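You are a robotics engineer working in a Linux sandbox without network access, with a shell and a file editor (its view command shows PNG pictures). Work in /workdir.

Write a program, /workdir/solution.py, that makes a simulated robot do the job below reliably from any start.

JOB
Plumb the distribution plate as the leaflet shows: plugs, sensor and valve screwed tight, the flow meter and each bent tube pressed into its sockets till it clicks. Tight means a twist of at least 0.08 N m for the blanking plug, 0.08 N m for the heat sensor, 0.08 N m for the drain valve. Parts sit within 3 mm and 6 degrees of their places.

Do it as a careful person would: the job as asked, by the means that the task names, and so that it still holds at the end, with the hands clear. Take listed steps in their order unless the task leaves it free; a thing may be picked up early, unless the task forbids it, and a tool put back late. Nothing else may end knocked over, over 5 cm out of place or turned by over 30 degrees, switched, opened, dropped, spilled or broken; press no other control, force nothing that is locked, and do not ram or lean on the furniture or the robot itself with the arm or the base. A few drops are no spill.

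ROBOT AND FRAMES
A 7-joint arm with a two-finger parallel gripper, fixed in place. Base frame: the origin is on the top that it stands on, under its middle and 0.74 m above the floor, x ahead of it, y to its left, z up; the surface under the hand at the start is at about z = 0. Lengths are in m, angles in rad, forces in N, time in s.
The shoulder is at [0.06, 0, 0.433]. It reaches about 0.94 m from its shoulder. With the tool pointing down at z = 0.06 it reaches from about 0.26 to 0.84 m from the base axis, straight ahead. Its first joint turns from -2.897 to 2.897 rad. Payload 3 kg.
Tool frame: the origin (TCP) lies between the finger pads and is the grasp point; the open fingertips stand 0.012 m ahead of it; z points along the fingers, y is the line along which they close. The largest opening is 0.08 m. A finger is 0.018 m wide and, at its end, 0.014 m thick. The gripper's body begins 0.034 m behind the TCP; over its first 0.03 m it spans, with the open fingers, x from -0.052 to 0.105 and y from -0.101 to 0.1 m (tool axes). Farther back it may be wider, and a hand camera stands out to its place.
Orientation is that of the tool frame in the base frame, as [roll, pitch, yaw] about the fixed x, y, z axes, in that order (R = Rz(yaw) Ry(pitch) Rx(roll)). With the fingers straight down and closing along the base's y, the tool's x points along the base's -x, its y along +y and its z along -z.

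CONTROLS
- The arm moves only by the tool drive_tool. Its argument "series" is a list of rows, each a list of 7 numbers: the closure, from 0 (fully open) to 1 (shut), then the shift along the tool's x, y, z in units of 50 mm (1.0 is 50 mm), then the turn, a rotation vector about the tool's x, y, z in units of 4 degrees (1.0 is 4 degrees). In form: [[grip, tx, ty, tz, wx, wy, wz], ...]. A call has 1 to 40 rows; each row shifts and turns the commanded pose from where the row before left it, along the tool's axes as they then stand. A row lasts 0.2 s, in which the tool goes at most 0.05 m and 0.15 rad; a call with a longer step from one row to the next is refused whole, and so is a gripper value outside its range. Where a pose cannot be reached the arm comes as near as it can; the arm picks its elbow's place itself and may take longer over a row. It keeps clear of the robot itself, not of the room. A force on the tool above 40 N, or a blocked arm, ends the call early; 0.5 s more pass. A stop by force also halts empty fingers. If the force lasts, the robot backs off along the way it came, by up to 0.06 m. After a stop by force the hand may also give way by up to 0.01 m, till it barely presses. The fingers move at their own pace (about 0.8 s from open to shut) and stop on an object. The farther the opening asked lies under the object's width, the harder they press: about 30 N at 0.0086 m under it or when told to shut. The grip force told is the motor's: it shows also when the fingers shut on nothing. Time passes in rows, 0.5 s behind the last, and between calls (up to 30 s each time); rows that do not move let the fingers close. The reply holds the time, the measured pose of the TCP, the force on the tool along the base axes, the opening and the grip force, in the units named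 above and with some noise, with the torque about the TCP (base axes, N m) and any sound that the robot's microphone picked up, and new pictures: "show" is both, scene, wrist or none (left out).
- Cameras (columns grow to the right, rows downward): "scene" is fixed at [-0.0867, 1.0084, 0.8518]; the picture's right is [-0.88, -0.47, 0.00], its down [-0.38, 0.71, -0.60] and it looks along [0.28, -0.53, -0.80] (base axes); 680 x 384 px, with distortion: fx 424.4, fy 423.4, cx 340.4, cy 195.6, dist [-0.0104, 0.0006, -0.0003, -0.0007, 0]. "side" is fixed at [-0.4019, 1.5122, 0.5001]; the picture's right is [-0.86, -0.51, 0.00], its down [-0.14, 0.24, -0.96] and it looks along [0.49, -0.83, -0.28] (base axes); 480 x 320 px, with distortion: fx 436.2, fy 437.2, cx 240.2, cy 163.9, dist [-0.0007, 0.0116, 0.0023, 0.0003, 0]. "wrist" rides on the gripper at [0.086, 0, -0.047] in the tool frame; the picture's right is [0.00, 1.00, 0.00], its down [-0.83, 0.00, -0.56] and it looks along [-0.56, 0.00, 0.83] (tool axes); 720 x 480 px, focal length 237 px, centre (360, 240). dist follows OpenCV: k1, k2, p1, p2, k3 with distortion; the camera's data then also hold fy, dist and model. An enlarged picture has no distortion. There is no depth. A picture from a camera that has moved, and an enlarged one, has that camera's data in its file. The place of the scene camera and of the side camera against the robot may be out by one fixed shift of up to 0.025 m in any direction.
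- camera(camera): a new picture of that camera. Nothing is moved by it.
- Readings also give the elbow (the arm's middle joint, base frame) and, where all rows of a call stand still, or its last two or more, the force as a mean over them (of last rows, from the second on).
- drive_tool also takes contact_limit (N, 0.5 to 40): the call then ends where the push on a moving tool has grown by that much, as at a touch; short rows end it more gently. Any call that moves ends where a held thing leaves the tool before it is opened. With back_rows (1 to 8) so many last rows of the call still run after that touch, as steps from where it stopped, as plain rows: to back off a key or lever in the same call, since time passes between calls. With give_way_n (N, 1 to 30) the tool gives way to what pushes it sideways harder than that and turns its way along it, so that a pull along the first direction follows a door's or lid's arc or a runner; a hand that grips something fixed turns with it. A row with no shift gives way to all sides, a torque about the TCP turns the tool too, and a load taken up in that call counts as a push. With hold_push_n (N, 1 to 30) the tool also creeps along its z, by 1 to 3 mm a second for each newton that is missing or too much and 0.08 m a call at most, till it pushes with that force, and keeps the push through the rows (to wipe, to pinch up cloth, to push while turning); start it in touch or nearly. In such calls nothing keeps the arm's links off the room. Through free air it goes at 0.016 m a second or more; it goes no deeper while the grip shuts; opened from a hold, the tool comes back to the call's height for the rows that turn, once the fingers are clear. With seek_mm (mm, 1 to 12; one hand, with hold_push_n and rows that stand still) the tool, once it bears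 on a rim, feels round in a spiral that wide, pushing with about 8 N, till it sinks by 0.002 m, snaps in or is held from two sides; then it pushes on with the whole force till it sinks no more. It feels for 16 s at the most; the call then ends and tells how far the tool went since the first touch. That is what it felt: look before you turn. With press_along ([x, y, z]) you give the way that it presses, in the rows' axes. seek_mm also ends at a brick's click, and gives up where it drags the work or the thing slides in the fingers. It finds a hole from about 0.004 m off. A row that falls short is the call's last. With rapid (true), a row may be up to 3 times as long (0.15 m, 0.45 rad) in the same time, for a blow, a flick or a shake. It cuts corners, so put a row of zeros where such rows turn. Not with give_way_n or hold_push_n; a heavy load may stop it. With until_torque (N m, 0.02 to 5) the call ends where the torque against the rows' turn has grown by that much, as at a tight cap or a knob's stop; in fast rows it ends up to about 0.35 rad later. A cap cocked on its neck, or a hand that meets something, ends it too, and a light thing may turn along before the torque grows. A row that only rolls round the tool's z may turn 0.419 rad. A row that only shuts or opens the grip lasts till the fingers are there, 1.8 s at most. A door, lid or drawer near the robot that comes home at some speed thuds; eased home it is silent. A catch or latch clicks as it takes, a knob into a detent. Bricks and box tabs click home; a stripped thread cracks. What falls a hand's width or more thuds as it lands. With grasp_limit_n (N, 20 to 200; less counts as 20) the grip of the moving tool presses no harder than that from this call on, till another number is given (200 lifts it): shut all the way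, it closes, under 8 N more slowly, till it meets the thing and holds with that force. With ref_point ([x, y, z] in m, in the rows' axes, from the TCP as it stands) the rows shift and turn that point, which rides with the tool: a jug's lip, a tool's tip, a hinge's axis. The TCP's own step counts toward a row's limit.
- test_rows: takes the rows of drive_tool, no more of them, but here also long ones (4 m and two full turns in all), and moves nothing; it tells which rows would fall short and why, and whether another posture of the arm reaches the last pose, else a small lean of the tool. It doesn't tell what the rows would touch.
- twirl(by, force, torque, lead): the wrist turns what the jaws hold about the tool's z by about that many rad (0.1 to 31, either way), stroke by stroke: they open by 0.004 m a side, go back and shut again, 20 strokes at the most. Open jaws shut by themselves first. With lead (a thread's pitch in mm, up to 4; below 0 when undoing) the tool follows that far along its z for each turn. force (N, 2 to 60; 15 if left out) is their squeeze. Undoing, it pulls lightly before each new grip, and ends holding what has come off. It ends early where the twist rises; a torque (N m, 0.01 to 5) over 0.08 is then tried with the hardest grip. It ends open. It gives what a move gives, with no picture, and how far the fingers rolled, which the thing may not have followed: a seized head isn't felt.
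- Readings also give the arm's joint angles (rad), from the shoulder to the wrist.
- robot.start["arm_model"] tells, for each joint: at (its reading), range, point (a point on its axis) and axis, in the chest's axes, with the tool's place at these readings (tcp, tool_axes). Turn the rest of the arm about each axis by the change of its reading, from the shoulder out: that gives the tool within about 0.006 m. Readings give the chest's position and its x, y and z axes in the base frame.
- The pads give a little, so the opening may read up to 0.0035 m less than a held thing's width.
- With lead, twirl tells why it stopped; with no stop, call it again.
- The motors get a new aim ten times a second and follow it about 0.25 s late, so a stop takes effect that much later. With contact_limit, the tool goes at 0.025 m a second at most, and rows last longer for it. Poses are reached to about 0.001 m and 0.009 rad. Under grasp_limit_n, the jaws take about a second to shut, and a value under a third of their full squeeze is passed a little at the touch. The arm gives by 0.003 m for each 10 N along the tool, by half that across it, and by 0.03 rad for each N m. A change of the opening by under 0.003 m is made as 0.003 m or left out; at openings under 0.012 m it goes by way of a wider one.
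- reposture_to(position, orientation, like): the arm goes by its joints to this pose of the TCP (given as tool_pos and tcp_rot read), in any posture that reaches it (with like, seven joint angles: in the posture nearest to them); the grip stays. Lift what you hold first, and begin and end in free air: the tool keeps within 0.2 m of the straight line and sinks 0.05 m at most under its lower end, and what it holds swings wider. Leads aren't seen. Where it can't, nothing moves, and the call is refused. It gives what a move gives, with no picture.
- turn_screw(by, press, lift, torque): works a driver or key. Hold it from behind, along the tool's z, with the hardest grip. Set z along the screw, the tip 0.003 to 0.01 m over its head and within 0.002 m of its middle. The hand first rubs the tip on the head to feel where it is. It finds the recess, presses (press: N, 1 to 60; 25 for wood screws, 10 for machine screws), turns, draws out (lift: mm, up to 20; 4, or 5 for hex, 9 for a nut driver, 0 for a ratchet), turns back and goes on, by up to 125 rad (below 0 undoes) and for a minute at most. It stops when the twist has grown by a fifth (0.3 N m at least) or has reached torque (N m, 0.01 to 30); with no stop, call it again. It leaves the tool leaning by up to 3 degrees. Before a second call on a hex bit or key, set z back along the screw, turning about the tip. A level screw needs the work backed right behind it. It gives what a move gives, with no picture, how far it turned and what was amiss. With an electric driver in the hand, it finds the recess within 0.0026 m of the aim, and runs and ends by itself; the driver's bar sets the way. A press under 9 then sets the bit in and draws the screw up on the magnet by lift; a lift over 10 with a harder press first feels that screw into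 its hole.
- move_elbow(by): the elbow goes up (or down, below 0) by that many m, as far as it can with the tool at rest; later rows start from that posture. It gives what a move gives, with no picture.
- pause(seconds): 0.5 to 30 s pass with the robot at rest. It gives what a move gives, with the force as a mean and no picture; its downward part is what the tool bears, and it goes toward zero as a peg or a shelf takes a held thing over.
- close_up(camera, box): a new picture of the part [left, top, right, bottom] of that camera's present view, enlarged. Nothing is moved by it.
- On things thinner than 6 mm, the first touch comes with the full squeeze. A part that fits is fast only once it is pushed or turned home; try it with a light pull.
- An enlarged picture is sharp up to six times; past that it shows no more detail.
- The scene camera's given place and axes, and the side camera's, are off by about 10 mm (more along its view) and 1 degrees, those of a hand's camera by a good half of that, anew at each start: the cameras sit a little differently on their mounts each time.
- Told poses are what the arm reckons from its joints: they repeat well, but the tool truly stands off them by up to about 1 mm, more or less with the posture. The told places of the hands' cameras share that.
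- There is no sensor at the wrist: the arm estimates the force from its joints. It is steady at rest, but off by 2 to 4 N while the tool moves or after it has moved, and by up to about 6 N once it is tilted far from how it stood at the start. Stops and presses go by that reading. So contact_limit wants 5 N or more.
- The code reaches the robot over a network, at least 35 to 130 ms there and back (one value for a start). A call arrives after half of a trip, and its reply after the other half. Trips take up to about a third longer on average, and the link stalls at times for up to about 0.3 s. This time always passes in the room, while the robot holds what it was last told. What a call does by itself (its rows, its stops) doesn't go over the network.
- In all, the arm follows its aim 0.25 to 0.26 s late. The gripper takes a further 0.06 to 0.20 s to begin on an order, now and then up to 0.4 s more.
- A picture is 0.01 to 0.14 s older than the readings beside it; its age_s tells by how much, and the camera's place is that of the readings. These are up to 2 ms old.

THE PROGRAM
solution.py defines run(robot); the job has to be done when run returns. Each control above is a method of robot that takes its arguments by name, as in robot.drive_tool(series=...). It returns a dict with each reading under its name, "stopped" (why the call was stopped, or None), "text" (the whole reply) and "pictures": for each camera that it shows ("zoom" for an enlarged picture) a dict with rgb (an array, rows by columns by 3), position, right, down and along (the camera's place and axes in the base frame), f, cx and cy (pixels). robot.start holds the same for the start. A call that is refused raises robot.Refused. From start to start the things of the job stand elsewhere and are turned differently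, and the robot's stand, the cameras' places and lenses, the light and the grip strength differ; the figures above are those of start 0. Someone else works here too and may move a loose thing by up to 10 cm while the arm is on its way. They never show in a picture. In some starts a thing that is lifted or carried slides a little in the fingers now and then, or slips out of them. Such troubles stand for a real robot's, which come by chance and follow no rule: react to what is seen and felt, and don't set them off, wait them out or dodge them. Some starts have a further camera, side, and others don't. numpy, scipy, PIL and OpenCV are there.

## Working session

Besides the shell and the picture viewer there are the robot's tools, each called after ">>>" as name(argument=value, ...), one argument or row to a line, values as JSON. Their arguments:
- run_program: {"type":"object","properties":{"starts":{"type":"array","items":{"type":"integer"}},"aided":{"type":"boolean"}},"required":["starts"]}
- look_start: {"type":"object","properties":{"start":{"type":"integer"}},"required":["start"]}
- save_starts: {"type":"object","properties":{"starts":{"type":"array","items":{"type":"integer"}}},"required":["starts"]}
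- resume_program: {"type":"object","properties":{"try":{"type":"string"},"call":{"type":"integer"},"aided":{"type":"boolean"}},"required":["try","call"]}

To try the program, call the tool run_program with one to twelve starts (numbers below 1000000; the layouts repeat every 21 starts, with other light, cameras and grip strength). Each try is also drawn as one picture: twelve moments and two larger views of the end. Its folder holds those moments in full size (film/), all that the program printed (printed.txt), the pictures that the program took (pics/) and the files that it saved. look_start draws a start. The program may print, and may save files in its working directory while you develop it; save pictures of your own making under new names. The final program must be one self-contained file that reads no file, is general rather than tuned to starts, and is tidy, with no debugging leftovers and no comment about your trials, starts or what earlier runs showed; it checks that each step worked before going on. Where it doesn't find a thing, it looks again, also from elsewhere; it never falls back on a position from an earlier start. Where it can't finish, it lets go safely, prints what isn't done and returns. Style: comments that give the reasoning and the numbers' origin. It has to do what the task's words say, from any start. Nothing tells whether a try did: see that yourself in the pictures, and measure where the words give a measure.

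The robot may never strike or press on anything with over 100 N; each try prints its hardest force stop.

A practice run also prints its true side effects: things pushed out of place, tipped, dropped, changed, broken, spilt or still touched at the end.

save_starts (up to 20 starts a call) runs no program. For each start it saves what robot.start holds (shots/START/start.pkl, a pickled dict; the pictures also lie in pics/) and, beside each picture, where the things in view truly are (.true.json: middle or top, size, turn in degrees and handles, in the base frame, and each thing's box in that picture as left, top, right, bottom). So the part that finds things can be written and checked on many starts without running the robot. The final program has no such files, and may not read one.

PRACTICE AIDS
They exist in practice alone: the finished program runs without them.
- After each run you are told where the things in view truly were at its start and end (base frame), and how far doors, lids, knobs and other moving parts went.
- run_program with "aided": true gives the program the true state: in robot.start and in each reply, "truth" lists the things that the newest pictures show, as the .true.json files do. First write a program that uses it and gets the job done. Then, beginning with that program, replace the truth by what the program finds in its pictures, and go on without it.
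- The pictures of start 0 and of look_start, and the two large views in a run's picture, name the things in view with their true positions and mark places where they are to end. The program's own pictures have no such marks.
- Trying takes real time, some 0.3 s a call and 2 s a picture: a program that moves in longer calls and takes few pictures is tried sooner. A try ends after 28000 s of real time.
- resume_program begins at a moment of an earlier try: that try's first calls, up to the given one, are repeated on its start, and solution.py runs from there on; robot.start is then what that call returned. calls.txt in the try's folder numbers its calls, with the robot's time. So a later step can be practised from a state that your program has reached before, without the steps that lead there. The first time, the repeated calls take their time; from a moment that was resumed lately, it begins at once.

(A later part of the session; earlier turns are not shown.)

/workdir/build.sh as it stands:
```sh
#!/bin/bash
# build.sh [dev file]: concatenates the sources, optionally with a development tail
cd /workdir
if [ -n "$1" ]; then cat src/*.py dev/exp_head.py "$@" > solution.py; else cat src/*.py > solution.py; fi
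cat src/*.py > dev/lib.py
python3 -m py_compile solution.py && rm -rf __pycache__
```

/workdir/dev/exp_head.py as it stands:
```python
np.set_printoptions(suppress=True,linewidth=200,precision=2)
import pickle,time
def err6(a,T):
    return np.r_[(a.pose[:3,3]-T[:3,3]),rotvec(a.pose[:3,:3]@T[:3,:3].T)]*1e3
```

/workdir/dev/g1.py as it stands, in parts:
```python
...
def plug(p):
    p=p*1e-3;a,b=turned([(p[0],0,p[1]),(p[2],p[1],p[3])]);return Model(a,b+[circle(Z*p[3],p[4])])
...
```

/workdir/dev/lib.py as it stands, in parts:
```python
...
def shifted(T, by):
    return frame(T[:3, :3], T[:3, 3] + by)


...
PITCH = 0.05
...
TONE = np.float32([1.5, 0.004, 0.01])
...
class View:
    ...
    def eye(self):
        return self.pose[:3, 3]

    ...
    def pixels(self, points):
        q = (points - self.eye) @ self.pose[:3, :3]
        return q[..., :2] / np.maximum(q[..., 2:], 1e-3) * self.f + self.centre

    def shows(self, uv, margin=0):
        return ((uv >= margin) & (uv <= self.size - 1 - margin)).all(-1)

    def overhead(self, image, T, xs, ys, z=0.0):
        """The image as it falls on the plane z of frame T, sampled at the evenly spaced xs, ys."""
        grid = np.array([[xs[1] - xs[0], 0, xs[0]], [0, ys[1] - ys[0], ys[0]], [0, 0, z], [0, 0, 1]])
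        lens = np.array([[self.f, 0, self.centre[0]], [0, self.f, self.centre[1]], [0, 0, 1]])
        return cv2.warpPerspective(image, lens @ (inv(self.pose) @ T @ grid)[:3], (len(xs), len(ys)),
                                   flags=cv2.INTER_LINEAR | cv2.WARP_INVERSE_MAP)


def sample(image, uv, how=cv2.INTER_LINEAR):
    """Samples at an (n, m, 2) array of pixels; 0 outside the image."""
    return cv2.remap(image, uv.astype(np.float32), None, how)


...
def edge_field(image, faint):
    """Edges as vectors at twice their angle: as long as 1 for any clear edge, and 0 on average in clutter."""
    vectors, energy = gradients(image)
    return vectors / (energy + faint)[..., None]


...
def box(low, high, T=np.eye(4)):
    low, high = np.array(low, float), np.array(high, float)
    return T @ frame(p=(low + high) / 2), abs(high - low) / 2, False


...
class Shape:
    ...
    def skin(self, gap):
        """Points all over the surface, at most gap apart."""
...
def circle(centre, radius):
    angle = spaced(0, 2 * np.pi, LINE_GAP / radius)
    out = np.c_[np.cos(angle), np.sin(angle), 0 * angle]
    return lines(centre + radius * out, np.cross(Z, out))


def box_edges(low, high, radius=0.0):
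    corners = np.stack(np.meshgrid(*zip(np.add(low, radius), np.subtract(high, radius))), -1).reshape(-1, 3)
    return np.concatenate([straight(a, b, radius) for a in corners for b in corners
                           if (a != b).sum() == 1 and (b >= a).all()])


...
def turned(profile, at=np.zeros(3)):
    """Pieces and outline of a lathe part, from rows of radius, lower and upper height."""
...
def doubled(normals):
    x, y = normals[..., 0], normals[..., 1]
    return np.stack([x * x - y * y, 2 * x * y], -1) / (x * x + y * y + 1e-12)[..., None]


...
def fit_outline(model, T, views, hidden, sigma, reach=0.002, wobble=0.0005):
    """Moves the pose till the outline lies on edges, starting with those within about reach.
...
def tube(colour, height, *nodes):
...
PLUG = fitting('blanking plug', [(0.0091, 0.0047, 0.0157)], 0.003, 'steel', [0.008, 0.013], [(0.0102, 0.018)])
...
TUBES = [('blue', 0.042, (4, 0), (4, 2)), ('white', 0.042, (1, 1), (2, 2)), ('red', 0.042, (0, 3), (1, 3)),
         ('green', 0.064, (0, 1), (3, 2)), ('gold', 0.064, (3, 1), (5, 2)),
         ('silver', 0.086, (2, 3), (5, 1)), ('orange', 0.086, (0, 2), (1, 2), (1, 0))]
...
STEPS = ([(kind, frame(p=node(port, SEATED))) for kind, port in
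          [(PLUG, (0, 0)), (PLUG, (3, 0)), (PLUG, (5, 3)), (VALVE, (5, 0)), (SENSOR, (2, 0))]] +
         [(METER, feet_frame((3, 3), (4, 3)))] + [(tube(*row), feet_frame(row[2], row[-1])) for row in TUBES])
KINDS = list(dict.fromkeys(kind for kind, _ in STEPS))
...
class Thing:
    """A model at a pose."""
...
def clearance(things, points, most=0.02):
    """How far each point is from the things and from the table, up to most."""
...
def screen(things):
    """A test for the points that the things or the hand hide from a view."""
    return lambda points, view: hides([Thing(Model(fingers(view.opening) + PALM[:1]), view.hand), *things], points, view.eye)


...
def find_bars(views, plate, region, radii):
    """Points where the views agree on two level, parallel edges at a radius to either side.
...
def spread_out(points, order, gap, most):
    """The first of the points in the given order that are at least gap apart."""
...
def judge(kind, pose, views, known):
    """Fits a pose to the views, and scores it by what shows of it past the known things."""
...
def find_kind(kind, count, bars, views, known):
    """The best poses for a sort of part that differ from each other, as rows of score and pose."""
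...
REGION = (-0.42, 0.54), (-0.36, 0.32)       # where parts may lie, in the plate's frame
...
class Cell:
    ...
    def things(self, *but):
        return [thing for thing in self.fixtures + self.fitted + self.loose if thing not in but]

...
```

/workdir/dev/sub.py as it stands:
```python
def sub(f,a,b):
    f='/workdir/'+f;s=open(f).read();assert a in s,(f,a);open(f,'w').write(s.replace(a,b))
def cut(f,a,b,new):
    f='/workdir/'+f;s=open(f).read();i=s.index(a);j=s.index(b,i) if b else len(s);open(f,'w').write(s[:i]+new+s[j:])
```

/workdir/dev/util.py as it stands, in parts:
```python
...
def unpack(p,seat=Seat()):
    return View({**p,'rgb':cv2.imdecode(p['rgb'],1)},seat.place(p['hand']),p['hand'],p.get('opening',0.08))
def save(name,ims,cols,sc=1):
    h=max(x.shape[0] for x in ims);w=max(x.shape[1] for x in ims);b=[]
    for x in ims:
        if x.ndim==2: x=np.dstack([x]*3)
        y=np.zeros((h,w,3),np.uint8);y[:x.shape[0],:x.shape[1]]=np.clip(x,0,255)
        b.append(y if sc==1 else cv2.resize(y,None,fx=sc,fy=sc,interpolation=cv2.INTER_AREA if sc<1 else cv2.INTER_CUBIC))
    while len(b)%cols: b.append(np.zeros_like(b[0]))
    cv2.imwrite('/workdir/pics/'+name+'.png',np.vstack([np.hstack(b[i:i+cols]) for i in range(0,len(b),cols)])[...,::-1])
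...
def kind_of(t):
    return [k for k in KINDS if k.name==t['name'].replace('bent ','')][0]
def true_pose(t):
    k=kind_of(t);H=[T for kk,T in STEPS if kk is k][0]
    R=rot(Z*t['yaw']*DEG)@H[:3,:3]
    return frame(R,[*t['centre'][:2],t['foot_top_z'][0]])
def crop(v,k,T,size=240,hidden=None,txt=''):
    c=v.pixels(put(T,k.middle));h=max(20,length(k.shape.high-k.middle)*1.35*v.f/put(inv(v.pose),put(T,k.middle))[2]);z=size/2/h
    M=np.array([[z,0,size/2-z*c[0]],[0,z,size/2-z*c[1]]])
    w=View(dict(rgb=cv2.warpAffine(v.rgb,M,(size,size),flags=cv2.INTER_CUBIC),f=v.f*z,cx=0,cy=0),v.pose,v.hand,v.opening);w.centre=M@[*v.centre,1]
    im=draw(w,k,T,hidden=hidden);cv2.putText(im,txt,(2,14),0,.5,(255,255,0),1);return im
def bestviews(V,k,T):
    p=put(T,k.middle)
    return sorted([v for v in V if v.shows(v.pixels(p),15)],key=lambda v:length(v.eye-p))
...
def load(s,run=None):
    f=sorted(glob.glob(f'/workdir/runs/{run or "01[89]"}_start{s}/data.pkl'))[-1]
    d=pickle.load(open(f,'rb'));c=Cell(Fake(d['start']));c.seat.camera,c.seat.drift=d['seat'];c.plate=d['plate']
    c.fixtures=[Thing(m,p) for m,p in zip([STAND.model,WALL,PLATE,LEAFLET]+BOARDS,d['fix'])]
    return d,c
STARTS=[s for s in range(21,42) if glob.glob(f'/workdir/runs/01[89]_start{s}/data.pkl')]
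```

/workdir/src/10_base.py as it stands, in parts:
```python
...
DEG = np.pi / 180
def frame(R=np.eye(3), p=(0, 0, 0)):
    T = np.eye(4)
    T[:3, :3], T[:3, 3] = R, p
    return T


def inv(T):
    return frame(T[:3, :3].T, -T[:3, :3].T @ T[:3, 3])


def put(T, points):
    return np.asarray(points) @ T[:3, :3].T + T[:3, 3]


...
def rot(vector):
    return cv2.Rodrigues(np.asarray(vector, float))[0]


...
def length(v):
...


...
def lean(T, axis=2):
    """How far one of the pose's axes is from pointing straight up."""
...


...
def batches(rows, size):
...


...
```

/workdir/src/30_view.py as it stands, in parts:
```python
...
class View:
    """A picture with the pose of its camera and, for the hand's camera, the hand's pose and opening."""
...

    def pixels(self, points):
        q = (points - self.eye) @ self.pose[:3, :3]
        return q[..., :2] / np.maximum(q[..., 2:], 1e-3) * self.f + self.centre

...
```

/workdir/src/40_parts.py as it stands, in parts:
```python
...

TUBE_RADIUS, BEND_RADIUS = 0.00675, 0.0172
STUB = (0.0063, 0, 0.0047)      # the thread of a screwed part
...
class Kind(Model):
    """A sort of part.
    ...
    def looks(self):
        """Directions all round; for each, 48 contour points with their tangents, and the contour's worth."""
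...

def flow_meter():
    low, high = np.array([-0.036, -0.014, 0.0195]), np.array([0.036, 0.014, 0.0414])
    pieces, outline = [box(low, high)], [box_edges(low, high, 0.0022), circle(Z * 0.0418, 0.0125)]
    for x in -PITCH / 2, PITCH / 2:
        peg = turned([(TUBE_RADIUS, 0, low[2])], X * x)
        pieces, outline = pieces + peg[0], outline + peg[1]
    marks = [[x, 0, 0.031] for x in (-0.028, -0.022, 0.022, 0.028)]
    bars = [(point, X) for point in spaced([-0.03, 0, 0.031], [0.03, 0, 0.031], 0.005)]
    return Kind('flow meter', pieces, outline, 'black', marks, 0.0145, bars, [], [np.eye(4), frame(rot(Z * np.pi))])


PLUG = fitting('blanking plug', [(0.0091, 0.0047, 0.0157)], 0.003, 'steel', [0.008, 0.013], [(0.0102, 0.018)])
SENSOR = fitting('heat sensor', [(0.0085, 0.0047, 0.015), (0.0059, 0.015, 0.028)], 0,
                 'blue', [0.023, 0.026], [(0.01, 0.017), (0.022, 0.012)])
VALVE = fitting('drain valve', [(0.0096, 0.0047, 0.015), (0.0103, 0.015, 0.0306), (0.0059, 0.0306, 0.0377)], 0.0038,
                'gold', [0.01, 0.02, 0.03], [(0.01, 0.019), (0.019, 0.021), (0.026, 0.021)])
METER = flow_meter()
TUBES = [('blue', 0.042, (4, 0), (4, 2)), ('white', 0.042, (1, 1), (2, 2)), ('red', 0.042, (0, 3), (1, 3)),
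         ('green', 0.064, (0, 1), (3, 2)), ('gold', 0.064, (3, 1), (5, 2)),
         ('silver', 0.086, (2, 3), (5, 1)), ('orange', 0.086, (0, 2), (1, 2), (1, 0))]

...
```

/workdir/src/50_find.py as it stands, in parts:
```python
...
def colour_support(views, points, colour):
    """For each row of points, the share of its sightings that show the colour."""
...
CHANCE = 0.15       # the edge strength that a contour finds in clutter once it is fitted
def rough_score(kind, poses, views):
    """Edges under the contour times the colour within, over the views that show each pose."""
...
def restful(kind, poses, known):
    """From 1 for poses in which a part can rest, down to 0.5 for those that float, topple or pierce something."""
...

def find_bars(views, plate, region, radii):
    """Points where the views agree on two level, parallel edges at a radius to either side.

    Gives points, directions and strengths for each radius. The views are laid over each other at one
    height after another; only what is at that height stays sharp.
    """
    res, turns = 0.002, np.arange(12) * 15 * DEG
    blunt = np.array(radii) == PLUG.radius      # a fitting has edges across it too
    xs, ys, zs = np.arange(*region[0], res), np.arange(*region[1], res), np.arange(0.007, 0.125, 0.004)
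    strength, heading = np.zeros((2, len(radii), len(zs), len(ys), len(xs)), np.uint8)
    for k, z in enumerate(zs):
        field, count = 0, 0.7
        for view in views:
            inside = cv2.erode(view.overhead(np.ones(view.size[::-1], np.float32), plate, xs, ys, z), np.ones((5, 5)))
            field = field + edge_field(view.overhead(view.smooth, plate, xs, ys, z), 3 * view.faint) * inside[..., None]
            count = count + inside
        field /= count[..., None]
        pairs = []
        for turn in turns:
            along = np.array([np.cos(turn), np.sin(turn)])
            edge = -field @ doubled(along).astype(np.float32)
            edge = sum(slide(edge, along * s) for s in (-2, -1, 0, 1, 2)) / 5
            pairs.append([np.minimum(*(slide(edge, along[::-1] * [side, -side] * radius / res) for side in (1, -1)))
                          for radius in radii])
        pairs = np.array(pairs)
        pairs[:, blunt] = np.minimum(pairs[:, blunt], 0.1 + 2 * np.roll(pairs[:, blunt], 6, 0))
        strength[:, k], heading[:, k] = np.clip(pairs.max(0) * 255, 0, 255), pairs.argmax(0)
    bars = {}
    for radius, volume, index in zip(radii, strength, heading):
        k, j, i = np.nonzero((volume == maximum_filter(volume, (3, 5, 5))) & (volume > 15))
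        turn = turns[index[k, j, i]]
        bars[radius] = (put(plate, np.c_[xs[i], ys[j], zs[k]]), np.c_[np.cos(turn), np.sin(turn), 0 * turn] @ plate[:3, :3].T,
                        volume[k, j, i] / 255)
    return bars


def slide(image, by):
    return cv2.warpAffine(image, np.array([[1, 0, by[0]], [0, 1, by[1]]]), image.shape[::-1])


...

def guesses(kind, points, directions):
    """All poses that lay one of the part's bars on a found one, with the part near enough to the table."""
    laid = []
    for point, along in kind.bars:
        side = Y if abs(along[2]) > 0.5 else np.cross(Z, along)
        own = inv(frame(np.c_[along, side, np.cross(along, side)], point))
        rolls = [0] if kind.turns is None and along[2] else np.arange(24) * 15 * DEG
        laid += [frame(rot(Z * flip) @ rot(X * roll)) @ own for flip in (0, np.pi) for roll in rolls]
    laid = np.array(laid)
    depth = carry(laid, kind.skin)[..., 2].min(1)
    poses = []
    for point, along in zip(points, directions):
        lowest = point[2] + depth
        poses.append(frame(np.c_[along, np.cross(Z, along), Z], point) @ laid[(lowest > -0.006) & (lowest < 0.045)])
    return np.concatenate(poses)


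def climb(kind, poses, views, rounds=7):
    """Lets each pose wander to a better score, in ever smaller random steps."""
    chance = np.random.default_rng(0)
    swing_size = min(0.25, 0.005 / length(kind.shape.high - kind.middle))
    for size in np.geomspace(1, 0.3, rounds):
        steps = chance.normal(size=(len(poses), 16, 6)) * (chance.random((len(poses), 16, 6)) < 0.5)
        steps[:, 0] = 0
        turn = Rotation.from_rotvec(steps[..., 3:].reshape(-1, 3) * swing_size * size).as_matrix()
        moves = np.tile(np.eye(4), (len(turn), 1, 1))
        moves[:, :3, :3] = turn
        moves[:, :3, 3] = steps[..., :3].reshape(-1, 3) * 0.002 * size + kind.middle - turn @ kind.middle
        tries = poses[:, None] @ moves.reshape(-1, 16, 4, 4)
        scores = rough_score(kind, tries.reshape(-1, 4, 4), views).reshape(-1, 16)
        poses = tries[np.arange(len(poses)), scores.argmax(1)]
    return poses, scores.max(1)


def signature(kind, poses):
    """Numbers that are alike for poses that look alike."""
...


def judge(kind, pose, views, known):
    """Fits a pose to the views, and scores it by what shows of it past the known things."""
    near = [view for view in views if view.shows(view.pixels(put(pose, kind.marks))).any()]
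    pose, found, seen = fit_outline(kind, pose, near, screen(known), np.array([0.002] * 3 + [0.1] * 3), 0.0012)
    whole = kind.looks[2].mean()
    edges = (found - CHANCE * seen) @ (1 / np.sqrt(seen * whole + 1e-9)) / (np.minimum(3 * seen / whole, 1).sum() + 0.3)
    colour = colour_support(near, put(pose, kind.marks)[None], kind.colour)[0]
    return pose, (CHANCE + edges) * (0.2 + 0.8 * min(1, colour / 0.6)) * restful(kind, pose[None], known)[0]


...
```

```bash
cd /workdir/dev; cat >> util.py <<'EOF'
def error(k,T,truth):
    tr=[t for t in truth if kind_of(t) is k]
    def cen(T):
        H=[P for kk,P in STEPS if kk is k][0][:3,:3];s=k.skin@H.T;return put(T,((s.min(0)+s.max(0))/2)@H)
    return min((length(cen(T)-t['centre'])*1e3,abs(lean(T)/DEG-t['tilt'])) for t in tr)
def pmap(f,xs):
    import multiprocessing as mp
    cv2.setNumThreads(1)
    with mp.Pool(2) as p:
        for r in p.imap(f,xs): yield r
EOF
cat > f3.py <<'EOF'
import os;os.environ['OMP_NUM_THREADS']=os.environ['OPENBLAS_NUM_THREADS']='1'
from util import *
ORDER=sorted(KINDS,key=lambda k:['green','red','orange','blue','gold','black','white','silver','steel'].index(k.colour)+10*(k.turns is None))
def one(s):
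    d,c=load(s);V=[unpack(p,c.seat) for p in d['pics']];t0=time.time();o=[]
    bars=find_bars(V,c.plate,REGION,sorted({k.radius for k in KINDS}));res={}
    for k in ORDER:
        n=3 if k is PLUG else 1
        R=find_kind(k,n,bars[k.radius],V,c.things())
        R=[R[i] for i in spread_out(np.array([put(r[1],k.middle) for r in R]),np.arange(len(R)),.012,n+2)]
        E=[error(k,r[1],d['truth']) for r in R];res[k.name]=[(r[0],r[1],e) for r,e in zip(R,E)]
        for r,e in list(zip(R,E))[:n]:
            if e[0]<15: c.loose.append(Thing(k,r[1]))
        good=all(e[0]<4 and e[1]<12 for e in E[:n]) and R[n-1][0]>.5 and (len(R)==n or R[n][0]<.48)
        if not good: o.append(k.name.split()[k.turns is None]+' '+' '.join('%.2f'%r[0]+('(%d,%d)'%e if e[0]<30 else '') for r,e in zip(R,E)))
    pickle.dump(res,open(f'surv{s}.pkl','wb'))
    return '%d %ds | '%(s,time.time()-t0)+' | '.join(o)
for r in pmap(one,list(map(int,sys.argv[1:])) or STARTS): print(r,flush=True)
EOF
python3 f3.py
```

```text
21 40s | flow 0.30(17,1) 0.27 0.22(28,41) | silver 0.64(4,0) 0.43 0.41
22 47s | orange 0.74(3,0) 0.49(12,4)
23 43s | plug 0.68(1,10) 0.68(0,3) 0.50(2,172) 0.24 0.22
24 42s | green 0.73(4,0) | orange 0.72(2,0) 0.48(13,4) | gold 0.55(5,1) 0.48(14,0) | silver 0.62(5,0) 0.37 0.36
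25 45s | blue 0.68(0,0) 0.48(13,2) | gold 0.64(3,2) 0.52(16,0)
26 46s | orange 0.56(14,56) 0.53(20,84) 0.50(10,11) | gold 0.60(4,2) 0.51(13,0) | flow 0.35 0.33(7,124) 0.27 | silver 0.62(4,0) 0.38 0.35
27 42s | gold 0.64(3,0) 0.51(15,0) | silver 0.61(4,2) 0.52 0.46 | plug 0.68(1,3) 0.68(1,2) 0.47(3,74) 0.34 0.20
28 45s | gold 0.58(4,2) 0.47(15,0) | flow 0.33(3,66) 0.22(19,38) 0.17 | silver 0.39 0.38 | sensor 0.49(1,0)
29 42s | blue 0.72(3,0) 0.49(13,4) 0.44(11,7) | gold 0.57(5,0) 0.48(14,0) | valve 0.46(0,1) | plug 0.73(1,4) 0.61(0,2) 0.32(1,50)
30 44s | 
31 39s | green 0.73(4,2) | blue 0.75(1,1) 0.51(17,5) | silver 0.59(5,1) 0.44 0.37
32 44s | orange 0.47(9,7)
33 37s | silver 0.65(3,1) 0.50(11,9) 0.42 | valve 0.32(0,0)
35 38s | flow 0.40 0.32 0.30 | silver 0.62(5,2) 0.37 0.21
36 43s | blue 0.72(1,0) 0.50(16,3) | valve 0.17(11,64) 0.12 0.11 | plug 0.66(0,1) 0.59(1,15) 0.55(2,23) 0.37
37 39s | green 0.75(3,0) 0.54(9,5) 0.35(21,8) | blue 0.71(3,6) 0.49(14,8) 0.49(16,3) | gold 0.65(3,1) 0.49(13,1) | flow 0.36 0.34 0.34 | plug 0.69(1,3) 0.69(0,0) 0.66(5,33) 0.45
38 40s | gold 0.61(4,0) 0.42(14,6) 0.34(15,4) | flow 0.50(0,0) 0.31 0.28
39 40s | orange 0.75(2,0) 0.51(11,4) | gold 0.65(4,0) 0.49(15,4) 0.34(15,3) | plug 0.65(1,0) 0.63(1,1) 0.45(3,1) 0.30 0.26
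40 43s | green 0.74(4,1) 0.52(10,7) | gold 0.64(4,0) 0.28(14,17) | silver 0.63(4,0) 0.49 0.41
41 40s | gold 0.61(4,0) 0.46(12,2) | silver 0.58(4,2) 0.42 0.40
```

```bash
cd /workdir/dev; cat > f4.py <<'EOF'
import os;os.environ['OMP_NUM_THREADS']=os.environ['OPENBLAS_NUM_THREADS']='1'
from util import *
from collections import defaultdict
names=sys.argv[1].split(',')
def one(s):
    d,c=load(s);o=[];sv=pickle.load(open(f'surv{s}.pkl','rb'));out=[]
    others=[Thing(k,T) for k in KINDS for sc,T,e in sv[k.name][:3 if k is PLUG else 1] if e[0]<8 and e[1]<15]
    for t,ps in d['close']:
        k=kind_of(t)
        if not any(n in k.name for n in names): continue
        V=[unpack(p,c.seat) for p in ps];t0=time.time()
        x,y,_=put(inv(c.plate),t['centre']);r=length(k.shape.high-k.middle)+.03
        known=c.fixtures+[p for p in others if p.model is not k or length(put(p.pose,k.middle)-t['centre'])>.015]
        R=find_kind(k,1,find_bars(V,c.plate,((x-r,x+r),(y-r,y+r)),[k.radius])[k.radius],V,known)
        e=error(k,R[0][1],[t]) if R else (99,0);out.append((s,k.name,R[0][0] if R else 0,e,time.time()-t0,t['tilt'],R[0][1] if R else None,t))
    return out
A=[r for o in pmap(one,list(map(int,sys.argv[2:])) or STARTS) for r in o]
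pickle.dump(A,open('close_'+sys.argv[1][:8]+'.pkl','wb'))
for k in KINDS:
    R=[r for r in A if r[1]==k.name]
    if R: print('%-14s'%k.name,'t %.1f'%np.mean([r[4] for r in R]),'score',np.percentile([r[2] for r in R],[0,20,50]),'err',np.percentile([r[3][0] for r in R],[50,80]),'|',*['%d:%.2f(%d,%d;%d)'%(r[0],r[2],*r[3],r[5]) for r in R if r[2]<.5 or r[3][0]>3 or r[3][1]>6])
EOF
python3 f4.py e,plug
```

```text
blanking plug  t 0.8 score [0.53 0.61 0.64] err [0.85 1.15] | 27:0.56(1,8;0) 31:0.59(0,7;0)
drain valve    t 1.2 score [0.44 0.55 0.62] err [0.61 0.82] | 28:0.50(0,2;0) 36:0.44(0,1;90)
heat sensor    t 0.9 score [0.51 0.56 0.6 ] err [0.68 0.86] |
flow meter     t 1.4 score [0.23 0.52 0.61] err [1.   1.56] | 22:0.43(3,10;2) 27:0.50(1,2;90) 33:0.23(75,105;24) 39:0.57(1,7;0)
blue tube      t 1.9 score [0.64 0.67 0.7 ] err [2.51 2.92] | 26:0.67(3,2;0) 29:0.67(3,0;0) 41:0.67(3,0;0)
white tube     t 1.6 score [0.52 0.55 0.58] err [3.13 3.52] | 21:0.52(3,4;0) 22:0.60(3,0;0) 23:0.58(3,0;0) 25:0.65(3,0;0) 29:0.55(3,1;0) 30:0.59(3,2;0) 31:0.58(3,0;0) 32:0.54(3,0;0) 36:0.62(3,0;0) 37:0.60(3,0;0) 38:0.58(3,0;0) 40:0.60(3,0;0) 41:0.59(3,0;0)
red tube       t 1.5 score [0.33 0.65 0.72] err [2.38 2.77] | 22:0.67(3,1;0) 37:0.72(3,1;0) 40:0.33(5,13;0)
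green tube     t 3.1 score [0.69 0.7  0.72] err [3.44 3.88] | 21:0.74(3,0;0) 22:0.73(3,0;0) 24:0.73(3,0;0) 26:0.71(4,0;0) 28:0.69(3,0;0) 29:0.70(4,0;0) 30:0.75(3,0;0) 31:0.70(3,1;0) 32:0.74(3,0;0) 33:0.77(4,1;0) 36:0.76(3,0;0) 37:0.72(3,0;0) 38:0.70(3,0;0) 40:0.73(3,0;0) 41:0.70(4,0;0)
gold tube      t 2.6 score [0.59 0.63 0.67] err [4.24 4.63] | 21:0.71(3,0;0) 22:0.72(3,0;0) 23:0.68(3,0;0) 24:0.60(4,0;0) 25:0.68(3,0;0) 26:0.65(4,1;0) 27:0.67(3,0;0) 28:0.59(4,0;0) 29:0.62(4,0;0) 30:0.71(3,0;3) 31:0.71(4,0;0) 32:0.65(4,0;0) 35:0.62(4,0;0) 36:0.81(3,0;0) 37:0.69(4,0;0) 38:0.63(4,0;0) 39:0.69(4,0;0) 40:0.67(4,0;0) 41:0.64(4,0;0)
silver tube    t 3.2 score [0.62 0.62 0.64] err [3.86 4.26] | 21:0.65(4,0;0) 22:0.67(4,0;0) 23:0.64(3,0;0) 24:0.64(4,0;0) 25:0.62(3,0;0) 26:0.63(4,0;0) 28:0.64(4,0;0) 29:0.62(4,0;0) 30:0.65(3,0;0) 31:0.64(3,0;0) 32:0.62(4,0;0) 33:0.66(4,0;0) 35:0.64(3,0;0) 36:0.67(3,0;0) 37:0.69(3,0;0) 38:0.62(3,0;0) 39:0.68(3,0;0) 40:0.63(4,0;0) 41:0.62(3,0;0)
orange tube    t 3.7 score [0.28 0.38 0.63] err [ 3.71 14.33] | 21:0.39(12,1;0) 22:0.59(4,1;0) 23:0.33(20,4;0) 24:0.45(4,4;0) 25:0.28(12,6;0) 26:0.32(40,32;56) 30:0.37(7,1;0) 32:0.39(22,23;65) 36:0.42(19,4;0) 38:0.67(3,0;0) 41:0.41(9,1;0)
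```

```bash
cd /workdir/dev; cat > v4.py <<'EOF'
from util import *
A=pickle.load(open('close_e,plug.pkl','rb'));ims=[]
for s,n in ((21,'flow meter'),(22,'flow meter'),(28,'flow meter'),(33,'flow meter'),(35,'flow meter'),(40,'red tube'),(36,'drain valve'),(29,'drain valve')):
    d,c=load(s);r=[r for r in A if r[0]==s and r[1]==n][0];k=kind_of(r[7])
    W=[unpack(p,c.seat) for t,ps in d['close'] if kind_of(t) is k for p in ps];V=[unpack(p,c.seat) for p in d['pics']]
    T=r[6] if r[3][0]<10 else frame(p=r[7]['centre']-k.middle)
    sv=pickle.load(open(f'surv{s}.pkl','rb'))[n][0]
    ims+=[crop(v,k,T,220,txt='%d %.2f'%(s,r[2])) for v in W]+[crop(v,k,T,220,txt='%.2f'%judge(k,T,V,c.fixtures)[1]) for v in bestviews(V,k,T)[:3]]+[crop(bestviews(V,k,sv[1])[0],k,sv[1],220,txt='sv %.2f'%sv[0])]
save('a',ims,7)
for r in A:
    if r[0] in (21,24) and 'tube' in r[1]: k=kind_of(r[7]);print(r[1],r[7]['centre'],r[7]['foot_top_z'],put(r[6],k.middle)*1e3,r[6][2,3]*1e3)
EOF
python3 v4.py
```

```text
red tube [0.478, 0.153, 0.025] [0.0, 0.049] [477.37 153.19  22.5 ] -1.874429324150673
white tube [0.054, 0.312, 0.026] [0.0, 0.052] [ 54.61 313.39  23.47] -0.8201139971262864
blue tube [0.444, 0.556, 0.025] [0.0, 0.049] [443.9  555.45  23.06] -1.3151173615858052
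gold tube [0.169, 0.599, 0.037] [0.0, 0.073] [168.31 598.06  33.93] -1.4488157972788887
green tube [0.28, 0.757, 0.04] [0.004, 0.077] [279.36 755.6   37.05] 1.6797474599474433
orange tube [0.316, 0.124, 0.051] [0.004, 0.097] [324.3  107.83  65.68] 17.48672167274341
silver tube [0.281, 0.804, 0.052] [0.004, 0.1] [280.29 803.58  48.06] 1.6838102763929195
red tube [0.242, 0.261, 0.025] [0.0, 0.049] [241.55 261.41  23.79] -0.5389876725783209
white tube [0.404, 0.402, 0.026] [0.0, 0.052] [402.77 402.58  23.62] -0.754113832803811
blue tube [0.28, 0.66, 0.029] [0.004, 0.053] [279.17 659.75  26.39] 2.013336081999358
gold tube [0.272, 0.709, 0.041] [0.004, 0.077] [270.03 707.49  37.21] 1.8319176573866571
green tube [0.28, 0.757, 0.04] [0.004, 0.077] [278.18 756.05  37.62] 2.247763240722401
orange tube [0.316, 0.124, 0.051] [0.004, 0.097] [322.14 109.88  50.91] 4.830830615134313
silver tube [0.281, 0.804, 0.052] [0.004, 0.1] [278.93 804.19  48.05] 1.6766071337559811
```

View /workdir/pics/a.png

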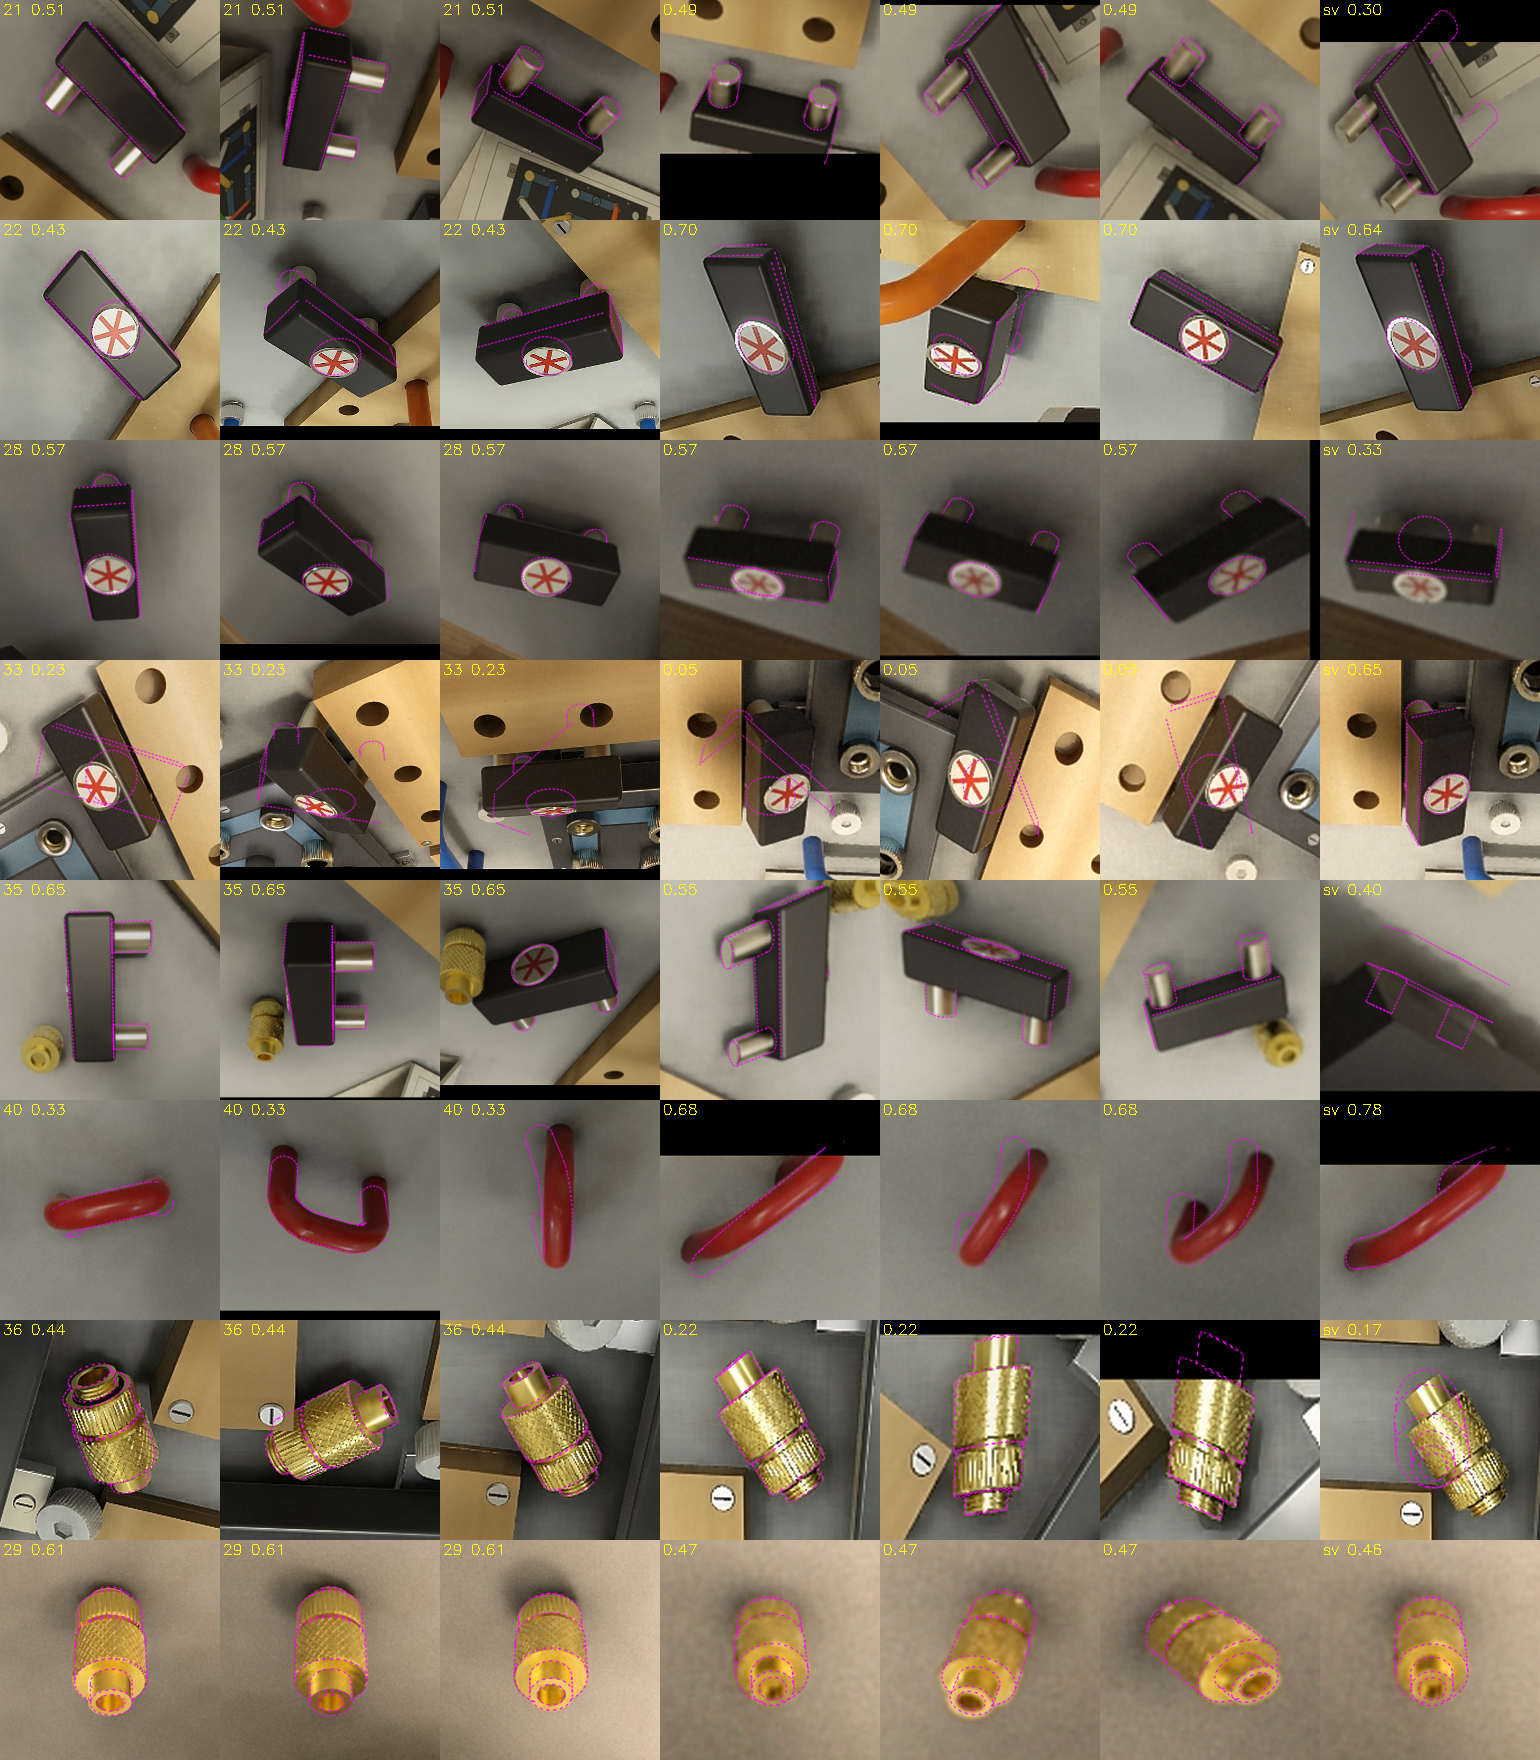

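```bash
cd /workdir/dev; python3 - <<'EOF'
from sub import *
cut('src/50_find.py','def find_bars(','def slide(','''def find_bars(views, plate, region, radii):
    """Points where the views agree on two level, parallel edges at a radius to either side.

    Gives points, directions and strengths for each radius. The views are laid over each other at one
    height after another; only what is at that height stays sharp.
    """
    res, step = 0.002, 15 * DEG
    xs, ys, zs = np.arange(*region[0], res), np.arange(*region[1], res), np.arange(0.007, 0.125, 0.004)
    ways = np.array([rot(Z * k * step)[:2, 0] for k in range(12)], np.float32)
    strength, heading = np.zeros((2, len(radii), len(zs), len(ys), len(xs)), np.uint8)
    for k, z in enumerate(zs):
        field, count = 0, 0.7
        for view in views:
            inside = cv2.erode(view.overhead(np.ones(view.size[::-1], np.float32), plate, xs, ys, z), np.ones((5, 5)))
            field = field + edge_field(view.overhead(view.smooth, plate, xs, ys, z), 3 * view.faint) * inside[..., None]
            count = count + inside
        edges = [sum(slide(edge, way * s) for s in (-2, -1, 0, 1, 2)) / 5
                 for way in ways for edge in [-field @ doubled(way) / count]]
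        for n, radius in enumerate(radii):
            pairs = np.array([np.minimum(*(slide(edge, way[::-1] * [side, -side] * radius / res) for side in (1, -1)))
                              for edge, way in zip(edges, ways)])
            if radius == PLUG.radius:       # a fitting has edges across it too
                pairs = np.minimum(pairs, 0.1 + 2 * np.roll(pairs, 6, 0))
            best = pairs.argmax(0)
            a, b, c = (np.take_along_axis(pairs, (best[None] + i) % 12, 0)[0] for i in (-1, 0, 1))
            strength[n, k] = np.clip(b * 255, 0, 255)
            heading[n, k] = np.round((best + 0.5 * (a - c) / np.minimum(a - 2 * b + c, -1e-6)) * step / DEG) % 180
    bars = {}
    for radius, volume, degrees in zip(radii, strength, heading):
        k, j, i = np.nonzero((volume == maximum_filter(volume, (3, 5, 5))) & (volume > 15))
        turn = degrees[k, j, i] * DEG
        directions = np.c_[np.cos(turn), np.sin(turn), 0 * turn] @ plate[:3, :3].T
        bars[radius] = put(plate, np.c_[xs[i], ys[j], zs[k]]), directions, volume[k, j, i] / 255
    return bars


''')
cut('src/50_find.py','def guesses(','def climb(','''def guesses(kind, points, directions, slopes):
    """All poses that lay one of the part's bars on a found one, with the part near enough to the table."""
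    laid = []
    for point, along in kind.bars:
        side = Y if abs(along[2]) > 0.5 else np.cross(Z, along)
        own = inv(frame(np.c_[along, side, np.cross(along, side)], point))
        rolls = [0] if kind.turns is None and along[2] else np.arange(24) * 15 * DEG
        laid += [frame(rot(Z * flip) @ rot(Y * slope) @ rot(X * roll)) @ own
                 for flip in (0, np.pi) for slope in slopes for roll in rolls]
    laid = np.array(laid)
    depth = np.concatenate([(some[:, 2, :3] @ kind.skin.T).min(1) + some[:, 2, 3] for some in batches(laid, 2000)])
    poses = [np.zeros((0, 4, 4))]
    for point, along in zip(points, directions):
        lowest = point[2] + depth
        poses.append(frame(np.c_[along, np.cross(Z, along), Z], point) @ laid[(lowest > -0.006) & (lowest < 0.045)])
    return np.concatenate(poses).astype(np.float32)


''')
cut('src/50_find.py','def judge(',None,'''def judge(kind, pose, views, known, reach=0.0012):
    """Fits a pose to the views, and scores it by what shows of it past the known things."""
    near = [view for view in views if view.shows(view.pixels(put(pose, kind.marks))).any()]
    if not near:
        return 0.0, pose
    pose, found, seen = fit_outline(kind, pose, near, screen(known), reach * np.array([2] * 3 + [80] * 3), reach)
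    whole = kind.looks[2].mean()
    edges = (found - CHANCE * seen) @ (1 / np.sqrt(seen * whole + 1e-9)) / (np.minimum(3 * seen / whole, 1).sum() + 0.3)
    colour = colour_support(near, put(pose, kind.marks)[None], kind.colour)[0]
    return (CHANCE + edges) * (0.2 + 0.8 * min(1, colour / 0.6)) * restful(kind, pose[None], known)[0], pose


def best_first(rows):
    return sorted(rows, key=lambda row: -row[0])


def find_kind(kind, count, bars, views, known, slopes=(0,)):
    """Poses for a sort of part, at places that differ, as rows of score and pose."""
    points, directions, strength = (column[clearance(known, bars[0]) > 0.003] for column in bars)
    if len(points) == 0:
        return []
    tint = colour_support(views, points[:, None] + (Z * 0.008 if kind is SENSOR else 0), kind.colour)
    seeds = spread_out(points, np.argsort(-strength * (0.1 + tint)), 0.005,
                       (60 if kind.turns else 100 * count) // int(np.sqrt(len(slopes))))
    poses = guesses(kind, points[seeds], directions[seeds], slopes)
    if len(poses) == 0:
        return []
    scores = np.concatenate([rough_score(kind, some, views) for some in batches(poses, 2000)])
    poses = poses[np.argsort(-scores)[:6000]].astype(float)
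    poses = poses[spread_out(signature(kind, poses), np.arange(len(poses)), 0.004, 400)]
    scores = rough_score(kind, poses, views) * restful(kind, poses, known)
    poses, scores = climb(kind, poses[spread_out(signature(kind, poses), np.argsort(-scores), 0.006, 60)], views)
    scores *= restful(kind, poses, known)
    found = best_first(judge(kind, poses[i], views, known)
                       for i in spread_out(signature(kind, poses), np.argsort(-scores), 0.005, 2 + 4 * count))
    # A fit may have settled on one side's edges only; a wider reach sets that right.
    found = best_first(found + [judge(kind, pose, views, known, 0.003) for _, pose in found[:2]])
    places = np.array([put(pose, kind.middle) for _, pose in found])
    return [found[i] for i in spread_out(places, np.arange(len(found)), 0.02 if kind.turns else 0.012, len(found))]
''')
cut('src/40_parts.py','def flow_meter():','PLUG = ','''def flow_meter():
    low, high, rounding = np.array([-0.036, -0.014, 0.0195]), np.array([0.036, 0.014, 0.0414]), 0.0022
    pieces = [box(low + rounding * (1 - axis), high - rounding * (1 - axis)) for axis in (X, Y, Z)]
    outline = [box_edges(low, high, rounding), circle(Z * 0.0418, 0.0125)]
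    for x in -PITCH / 2, PITCH / 2:
        peg = turned([(TUBE_RADIUS, 0, low[2])], X * x)
        pieces, outline = pieces + peg[0], outline + peg[1]
    marks = [[x, 0, 0.031] for x in (-0.028, -0.022, 0.022, 0.028)]
    bars = [(np.array([x, y, z]), X) for x in np.arange(-4, 5) * 0.006 for y, z in ((0, 0.04), (0, 0.021), (0.012, 0.0305))]
    return Kind('flow meter', pieces, outline, 'black', marks, 0.0125, bars, [], [np.eye(4), frame(rot(Z * np.pi))])


''')
sub('dev/f3.py','''        R=[R[i] for i in spread_out(np.array([put(r[1],k.middle) for r in R]),np.arange(len(R)),.012,n+2)]
''','''        R=R[:n+2]
''')
sub('dev/f3.py','e[0]<4 and','e[0]<6 and')
sub('dev/f4.py','V,known)','V,known,np.arange(-2,3)*15*DEG)')
sub('dev/f4.py','r[3][0]>3 or','r[3][0]>(5 if "tube" in k.name else 3) or')
sub('dev/f4.py',"'|',","'z',np.percentile([r[6][2,3]*1e3-r[7]['foot_top_z'][0]*1e3 for r in R if r[5]==0],[20,50,80]),'|',")
EOF
cd ..; ./build.sh; cd dev; python3 f4.py meter,orange,red,plug,valve
```

```text
blanking plug  t 1.0 score [0.53 0.62 0.65] err [0.8  1.08] z [-0.55 -0.23  0.01] |
drain valve    t 1.6 score [0.17 0.56 0.62] err [0.59 0.87] z [-0.35  0.13  0.5 ] | 36:0.17(12,48;90)
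flow meter     t 2.7 score [0.53 0.6  0.67] err [0.87 1.12] z [-0.48  0.14  0.28] |
red tube       t 1.8 score [0.62 0.67 0.72] err [2.26 2.72] z [-1.72 -1.35 -1.02] |
orange tube    t 4.8 score [0.44 0.68 0.71] err [2.83 3.11] z [-2.06 -1.81 -1.09] | 30:0.44(8,1;0)
```

```bash
cd /workdir/dev; cat > g8.py <<'EOF'
import os;os.environ['OMP_NUM_THREADS']=os.environ['OPENBLAS_NUM_THREADS']='1'
from util import *
import lib
A=[r for r in pickle.load(open('close_e,plug.pkl','rb')) if r[1] in('red tube','blue tube','gold tube','green tube','white tube') and r[2]>.55 and r[5]==0 and r[7]['foot_top_z'][0]==0 and r[0]<36]
data=[]
for s in sorted({r[0] for r in A}):
    d,c=load(s)
    for r in A:
        if r[0]==s: data.append((r,[unpack(p,c.seat) for t,ps in d['close'] if t['name']==r[7]['name'] for p in ps],c.fixtures))
def one(a):
    dh,rad,bend=a;lib.TUBE_RADIUS,lib.BEND_RADIUS=rad*1e-3,bend*1e-3
    K={row[0]+' tube':lib.tube(row[0],row[1]+dh*1e-3,*row[2:]) for row in TUBES};o=[]
    for r,V,fx in data:
        k=K[r[1]];T,f,sn=fit_outline(k,shifted(r[6],-Z*dh*1e-3),V,screen(fx),np.array([.002]*3+[.1]*3),.0012);o.append((f.sum()/sn.sum(),T[2,3]*1e3,'red' in r[1] or 'blue' in r[1] or 'white' in r[1]))
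    o=np.array(o);m=o[:,2]>0
    return a,'short %.3f z %.2f | tall %.3f z %.2f'%(*o[m,:2].mean(0),*o[~m,:2].mean(0))
print(len(data))
for r in pmap(one,[(dh,6.75,17.2) for dh in (0,-1,-1.5,-2,-3)]+[(-1.5,r,17.2) for r in (6.5,6.9,7.05)]+[(-1.5,6.75,b) for b in (15,16,18)]): print(*r)
EOF
python3 g8.py
```

```text
32
(0, 6.75, 17.2) short 0.807 z -1.19 | tall 0.827 z -1.66
(-1, 6.75, 17.2) short 0.823 z -0.43 | tall 0.834 z -0.76
(-1.5, 6.75, 17.2) short 0.825 z -0.07 | tall 0.836 z -0.32
(-2, 6.75, 17.2) short 0.822 z 0.28 | tall 0.836 z 0.11
(-3, 6.75, 17.2) short 0.800 z 1.01 | tall 0.827 z 0.97
(-1.5, 6.5, 17.2) short 0.813 z -0.08 | tall 0.831 z -0.36
(-1.5, 6.9, 17.2) short 0.819 z -0.07 | tall 0.830 z -0.35
(-1.5, 7.05, 17.2) short 0.796 z -0.08 | tall 0.817 z -0.40
(-1.5, 6.75, 15) short 0.810 z -0.40 | tall 0.830 z -0.58
(-1.5, 6.75, 16) short 0.823 z -0.24 | tall 0.836 z -0.46
(-1.5, 6.75, 18) short 0.821 z 0.03 | tall 0.835 z -0.25
```

```bash
cd /workdir/dev; python3 - <<'EOF'
from sub import *
sub('src/40_parts.py','0.00675, 0.0172','0.00675, 0.0169')
for a,b in (("', 0.042,","', 0.0403,"),("', 0.064,","', 0.0623,"),("', 0.086,","', 0.0843,")): sub('src/40_parts.py',a,b)
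EOF
cd ..; ./build.sh; cd dev; cat > f5.py <<'EOF'
from util import *
r=[r for r in pickle.load(open('close_e,plug.pkl','rb')) if r[0]==36 and 'valve' in r[1]][0];k=VALVE;T=r[6]
d,c=load(36);V=[unpack(p,c.seat) for t,ps in d['close'] if kind_of(t) is k for p in ps]
x,y,_=put(inv(c.plate),r[7]['centre']);q=.05
P,D,S=find_bars(V,c.plate,((x-q,x+q),(y-q,y+q)),[k.radius])[k.radius]
L=put(inv(T),P);m=(np.hypot(L[:,0],L[:,1])<.006)&(L[:,2]>0)&(L[:,2]<.035)
tint=colour_support(V,P[:,None],'gold');rank=np.argsort(np.argsort(-S*(.1+tint)))
print(np.c_[L[m]*1e3,D[m]@T[:3,2],S[m],tint[m],rank[m]])
print('rough',rough_score(k,T[None],V),'rest',restful(k,T[None],c.fixtures),'col',colour_support(V,put(T,k.marks)[None],'gold'),judge(k,T,V,c.fixtures)[0])
for v in V: print(sample(v.tones,v.pixels(put(T,k.marks))[None],0)[0]*TONE)
EOF
python3 f5.py
```

```text
[[ 2.27  1.62 16.96 -0.99  0.29  0.84  1.  ]
 [ 2.59 -0.83  3.04 -0.99  0.18  0.43 28.  ]
 [-5.95 -0.08  5.58 -0.81  0.33  0.62  4.  ]]
rough [0.21] rest [1.] col [0.93] 0.45071043046856973
[[43.5   0.68  1.2 ]
 [43.5   0.71  1.22]
 [45.    0.54  1.44]]
[[43.5   0.74  0.94]
 [45.    0.56  1.25]
 [45.    0.63  1.15]]
[[46.5   0.66  1.12]
 [46.5   0.54  1.1 ]
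 [48.    0.52  1.3 ]]
```

```bash
cd /workdir/dev; python3 - <<'EOF'
from sub import *
sub('src/30_view.py','''    def pixels(self, points):''','''    def halved(self):
        """The same view with half as many pixels each way."""
        cx, cy = (self.centre + 0.5) / 2
        picture = {'rgb': cv2.resize(self.rgb, None, fx=0.5, fy=0.5, interpolation=cv2.INTER_AREA), 'f': self.f / 2}
        return View({**picture, 'cx': cx, 'cy': cy}, self.pose, self.hand, self.opening)

    def pixels(self, points):''')
sub('dev/f4.py','V=[unpack(p,c.seat) for p in ps]','W=[unpack(p,c.seat) for p in ps];V=[w.halved() for w in W]')
sub('dev/f4.py',"        e=error(","        if R and os.environ.get('FINE'): R=[judge(k,R[0][1],W,known)]\n        e=error(")
EOF
cd ..; ./build.sh; cd dev; python3 f4.py meter,orange,sensor,plug,valve,white,silver;  FINE=1 python3 f4.py meter,sensor,plug,valve
```

```text
blanking plug  t 1.0 score [0.57 0.68 0.72] err [0.82 1.09] z [-0.49 -0.14  0.05] | 36:0.68(0,7;23)
drain valve    t 1.6 score [0.43 0.58 0.64] err [0.61 0.93] z [-0.22 -0.01  0.51] | 36:0.43(0,1;90)
heat sensor    t 1.1 score [0.58 0.64 0.68] err [0.75 0.97] z [0.03 0.39 0.65] |
flow meter     t 2.8 score [0.57 0.63 0.72] err [0.88 1.08] z [-0.49  0.1   0.71] |
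white tube     t 2.0 score [0.53 0.57 0.59] err [2.9 3.2] z [-0.45 -0.12  0.21] | 21:0.53(2,6;0)
silver tube    t 4.2 score [0.6  0.61 0.64] err [4.41 4.95] z [-1.79 -1.32 -0.81] | 24:0.65(5,1;0)
orange tube    t 4.7 score [0.66 0.69 0.7 ] err [2.12 2.6 ] z [-0.62 -0.29 -0.08] |
blanking plug  t 1.1 score [0.53 0.62 0.65] err [0.8  1.07] z [-0.54 -0.21 -0.01] |
drain valve    t 1.8 score [0.45 0.56 0.62] err [0.56 0.83] z [-0.26  0.14  0.47] | 36:0.45(0,0;90)
heat sensor    t 1.3 score [0.52 0.56 0.6 ] err [0.68 0.82] z [-0.12  0.26  0.51] |
flow meter     t 3.0 score [0.53 0.59 0.67] err [0.78 1.12] z [-0.48  0.02  0.3 ] |
```

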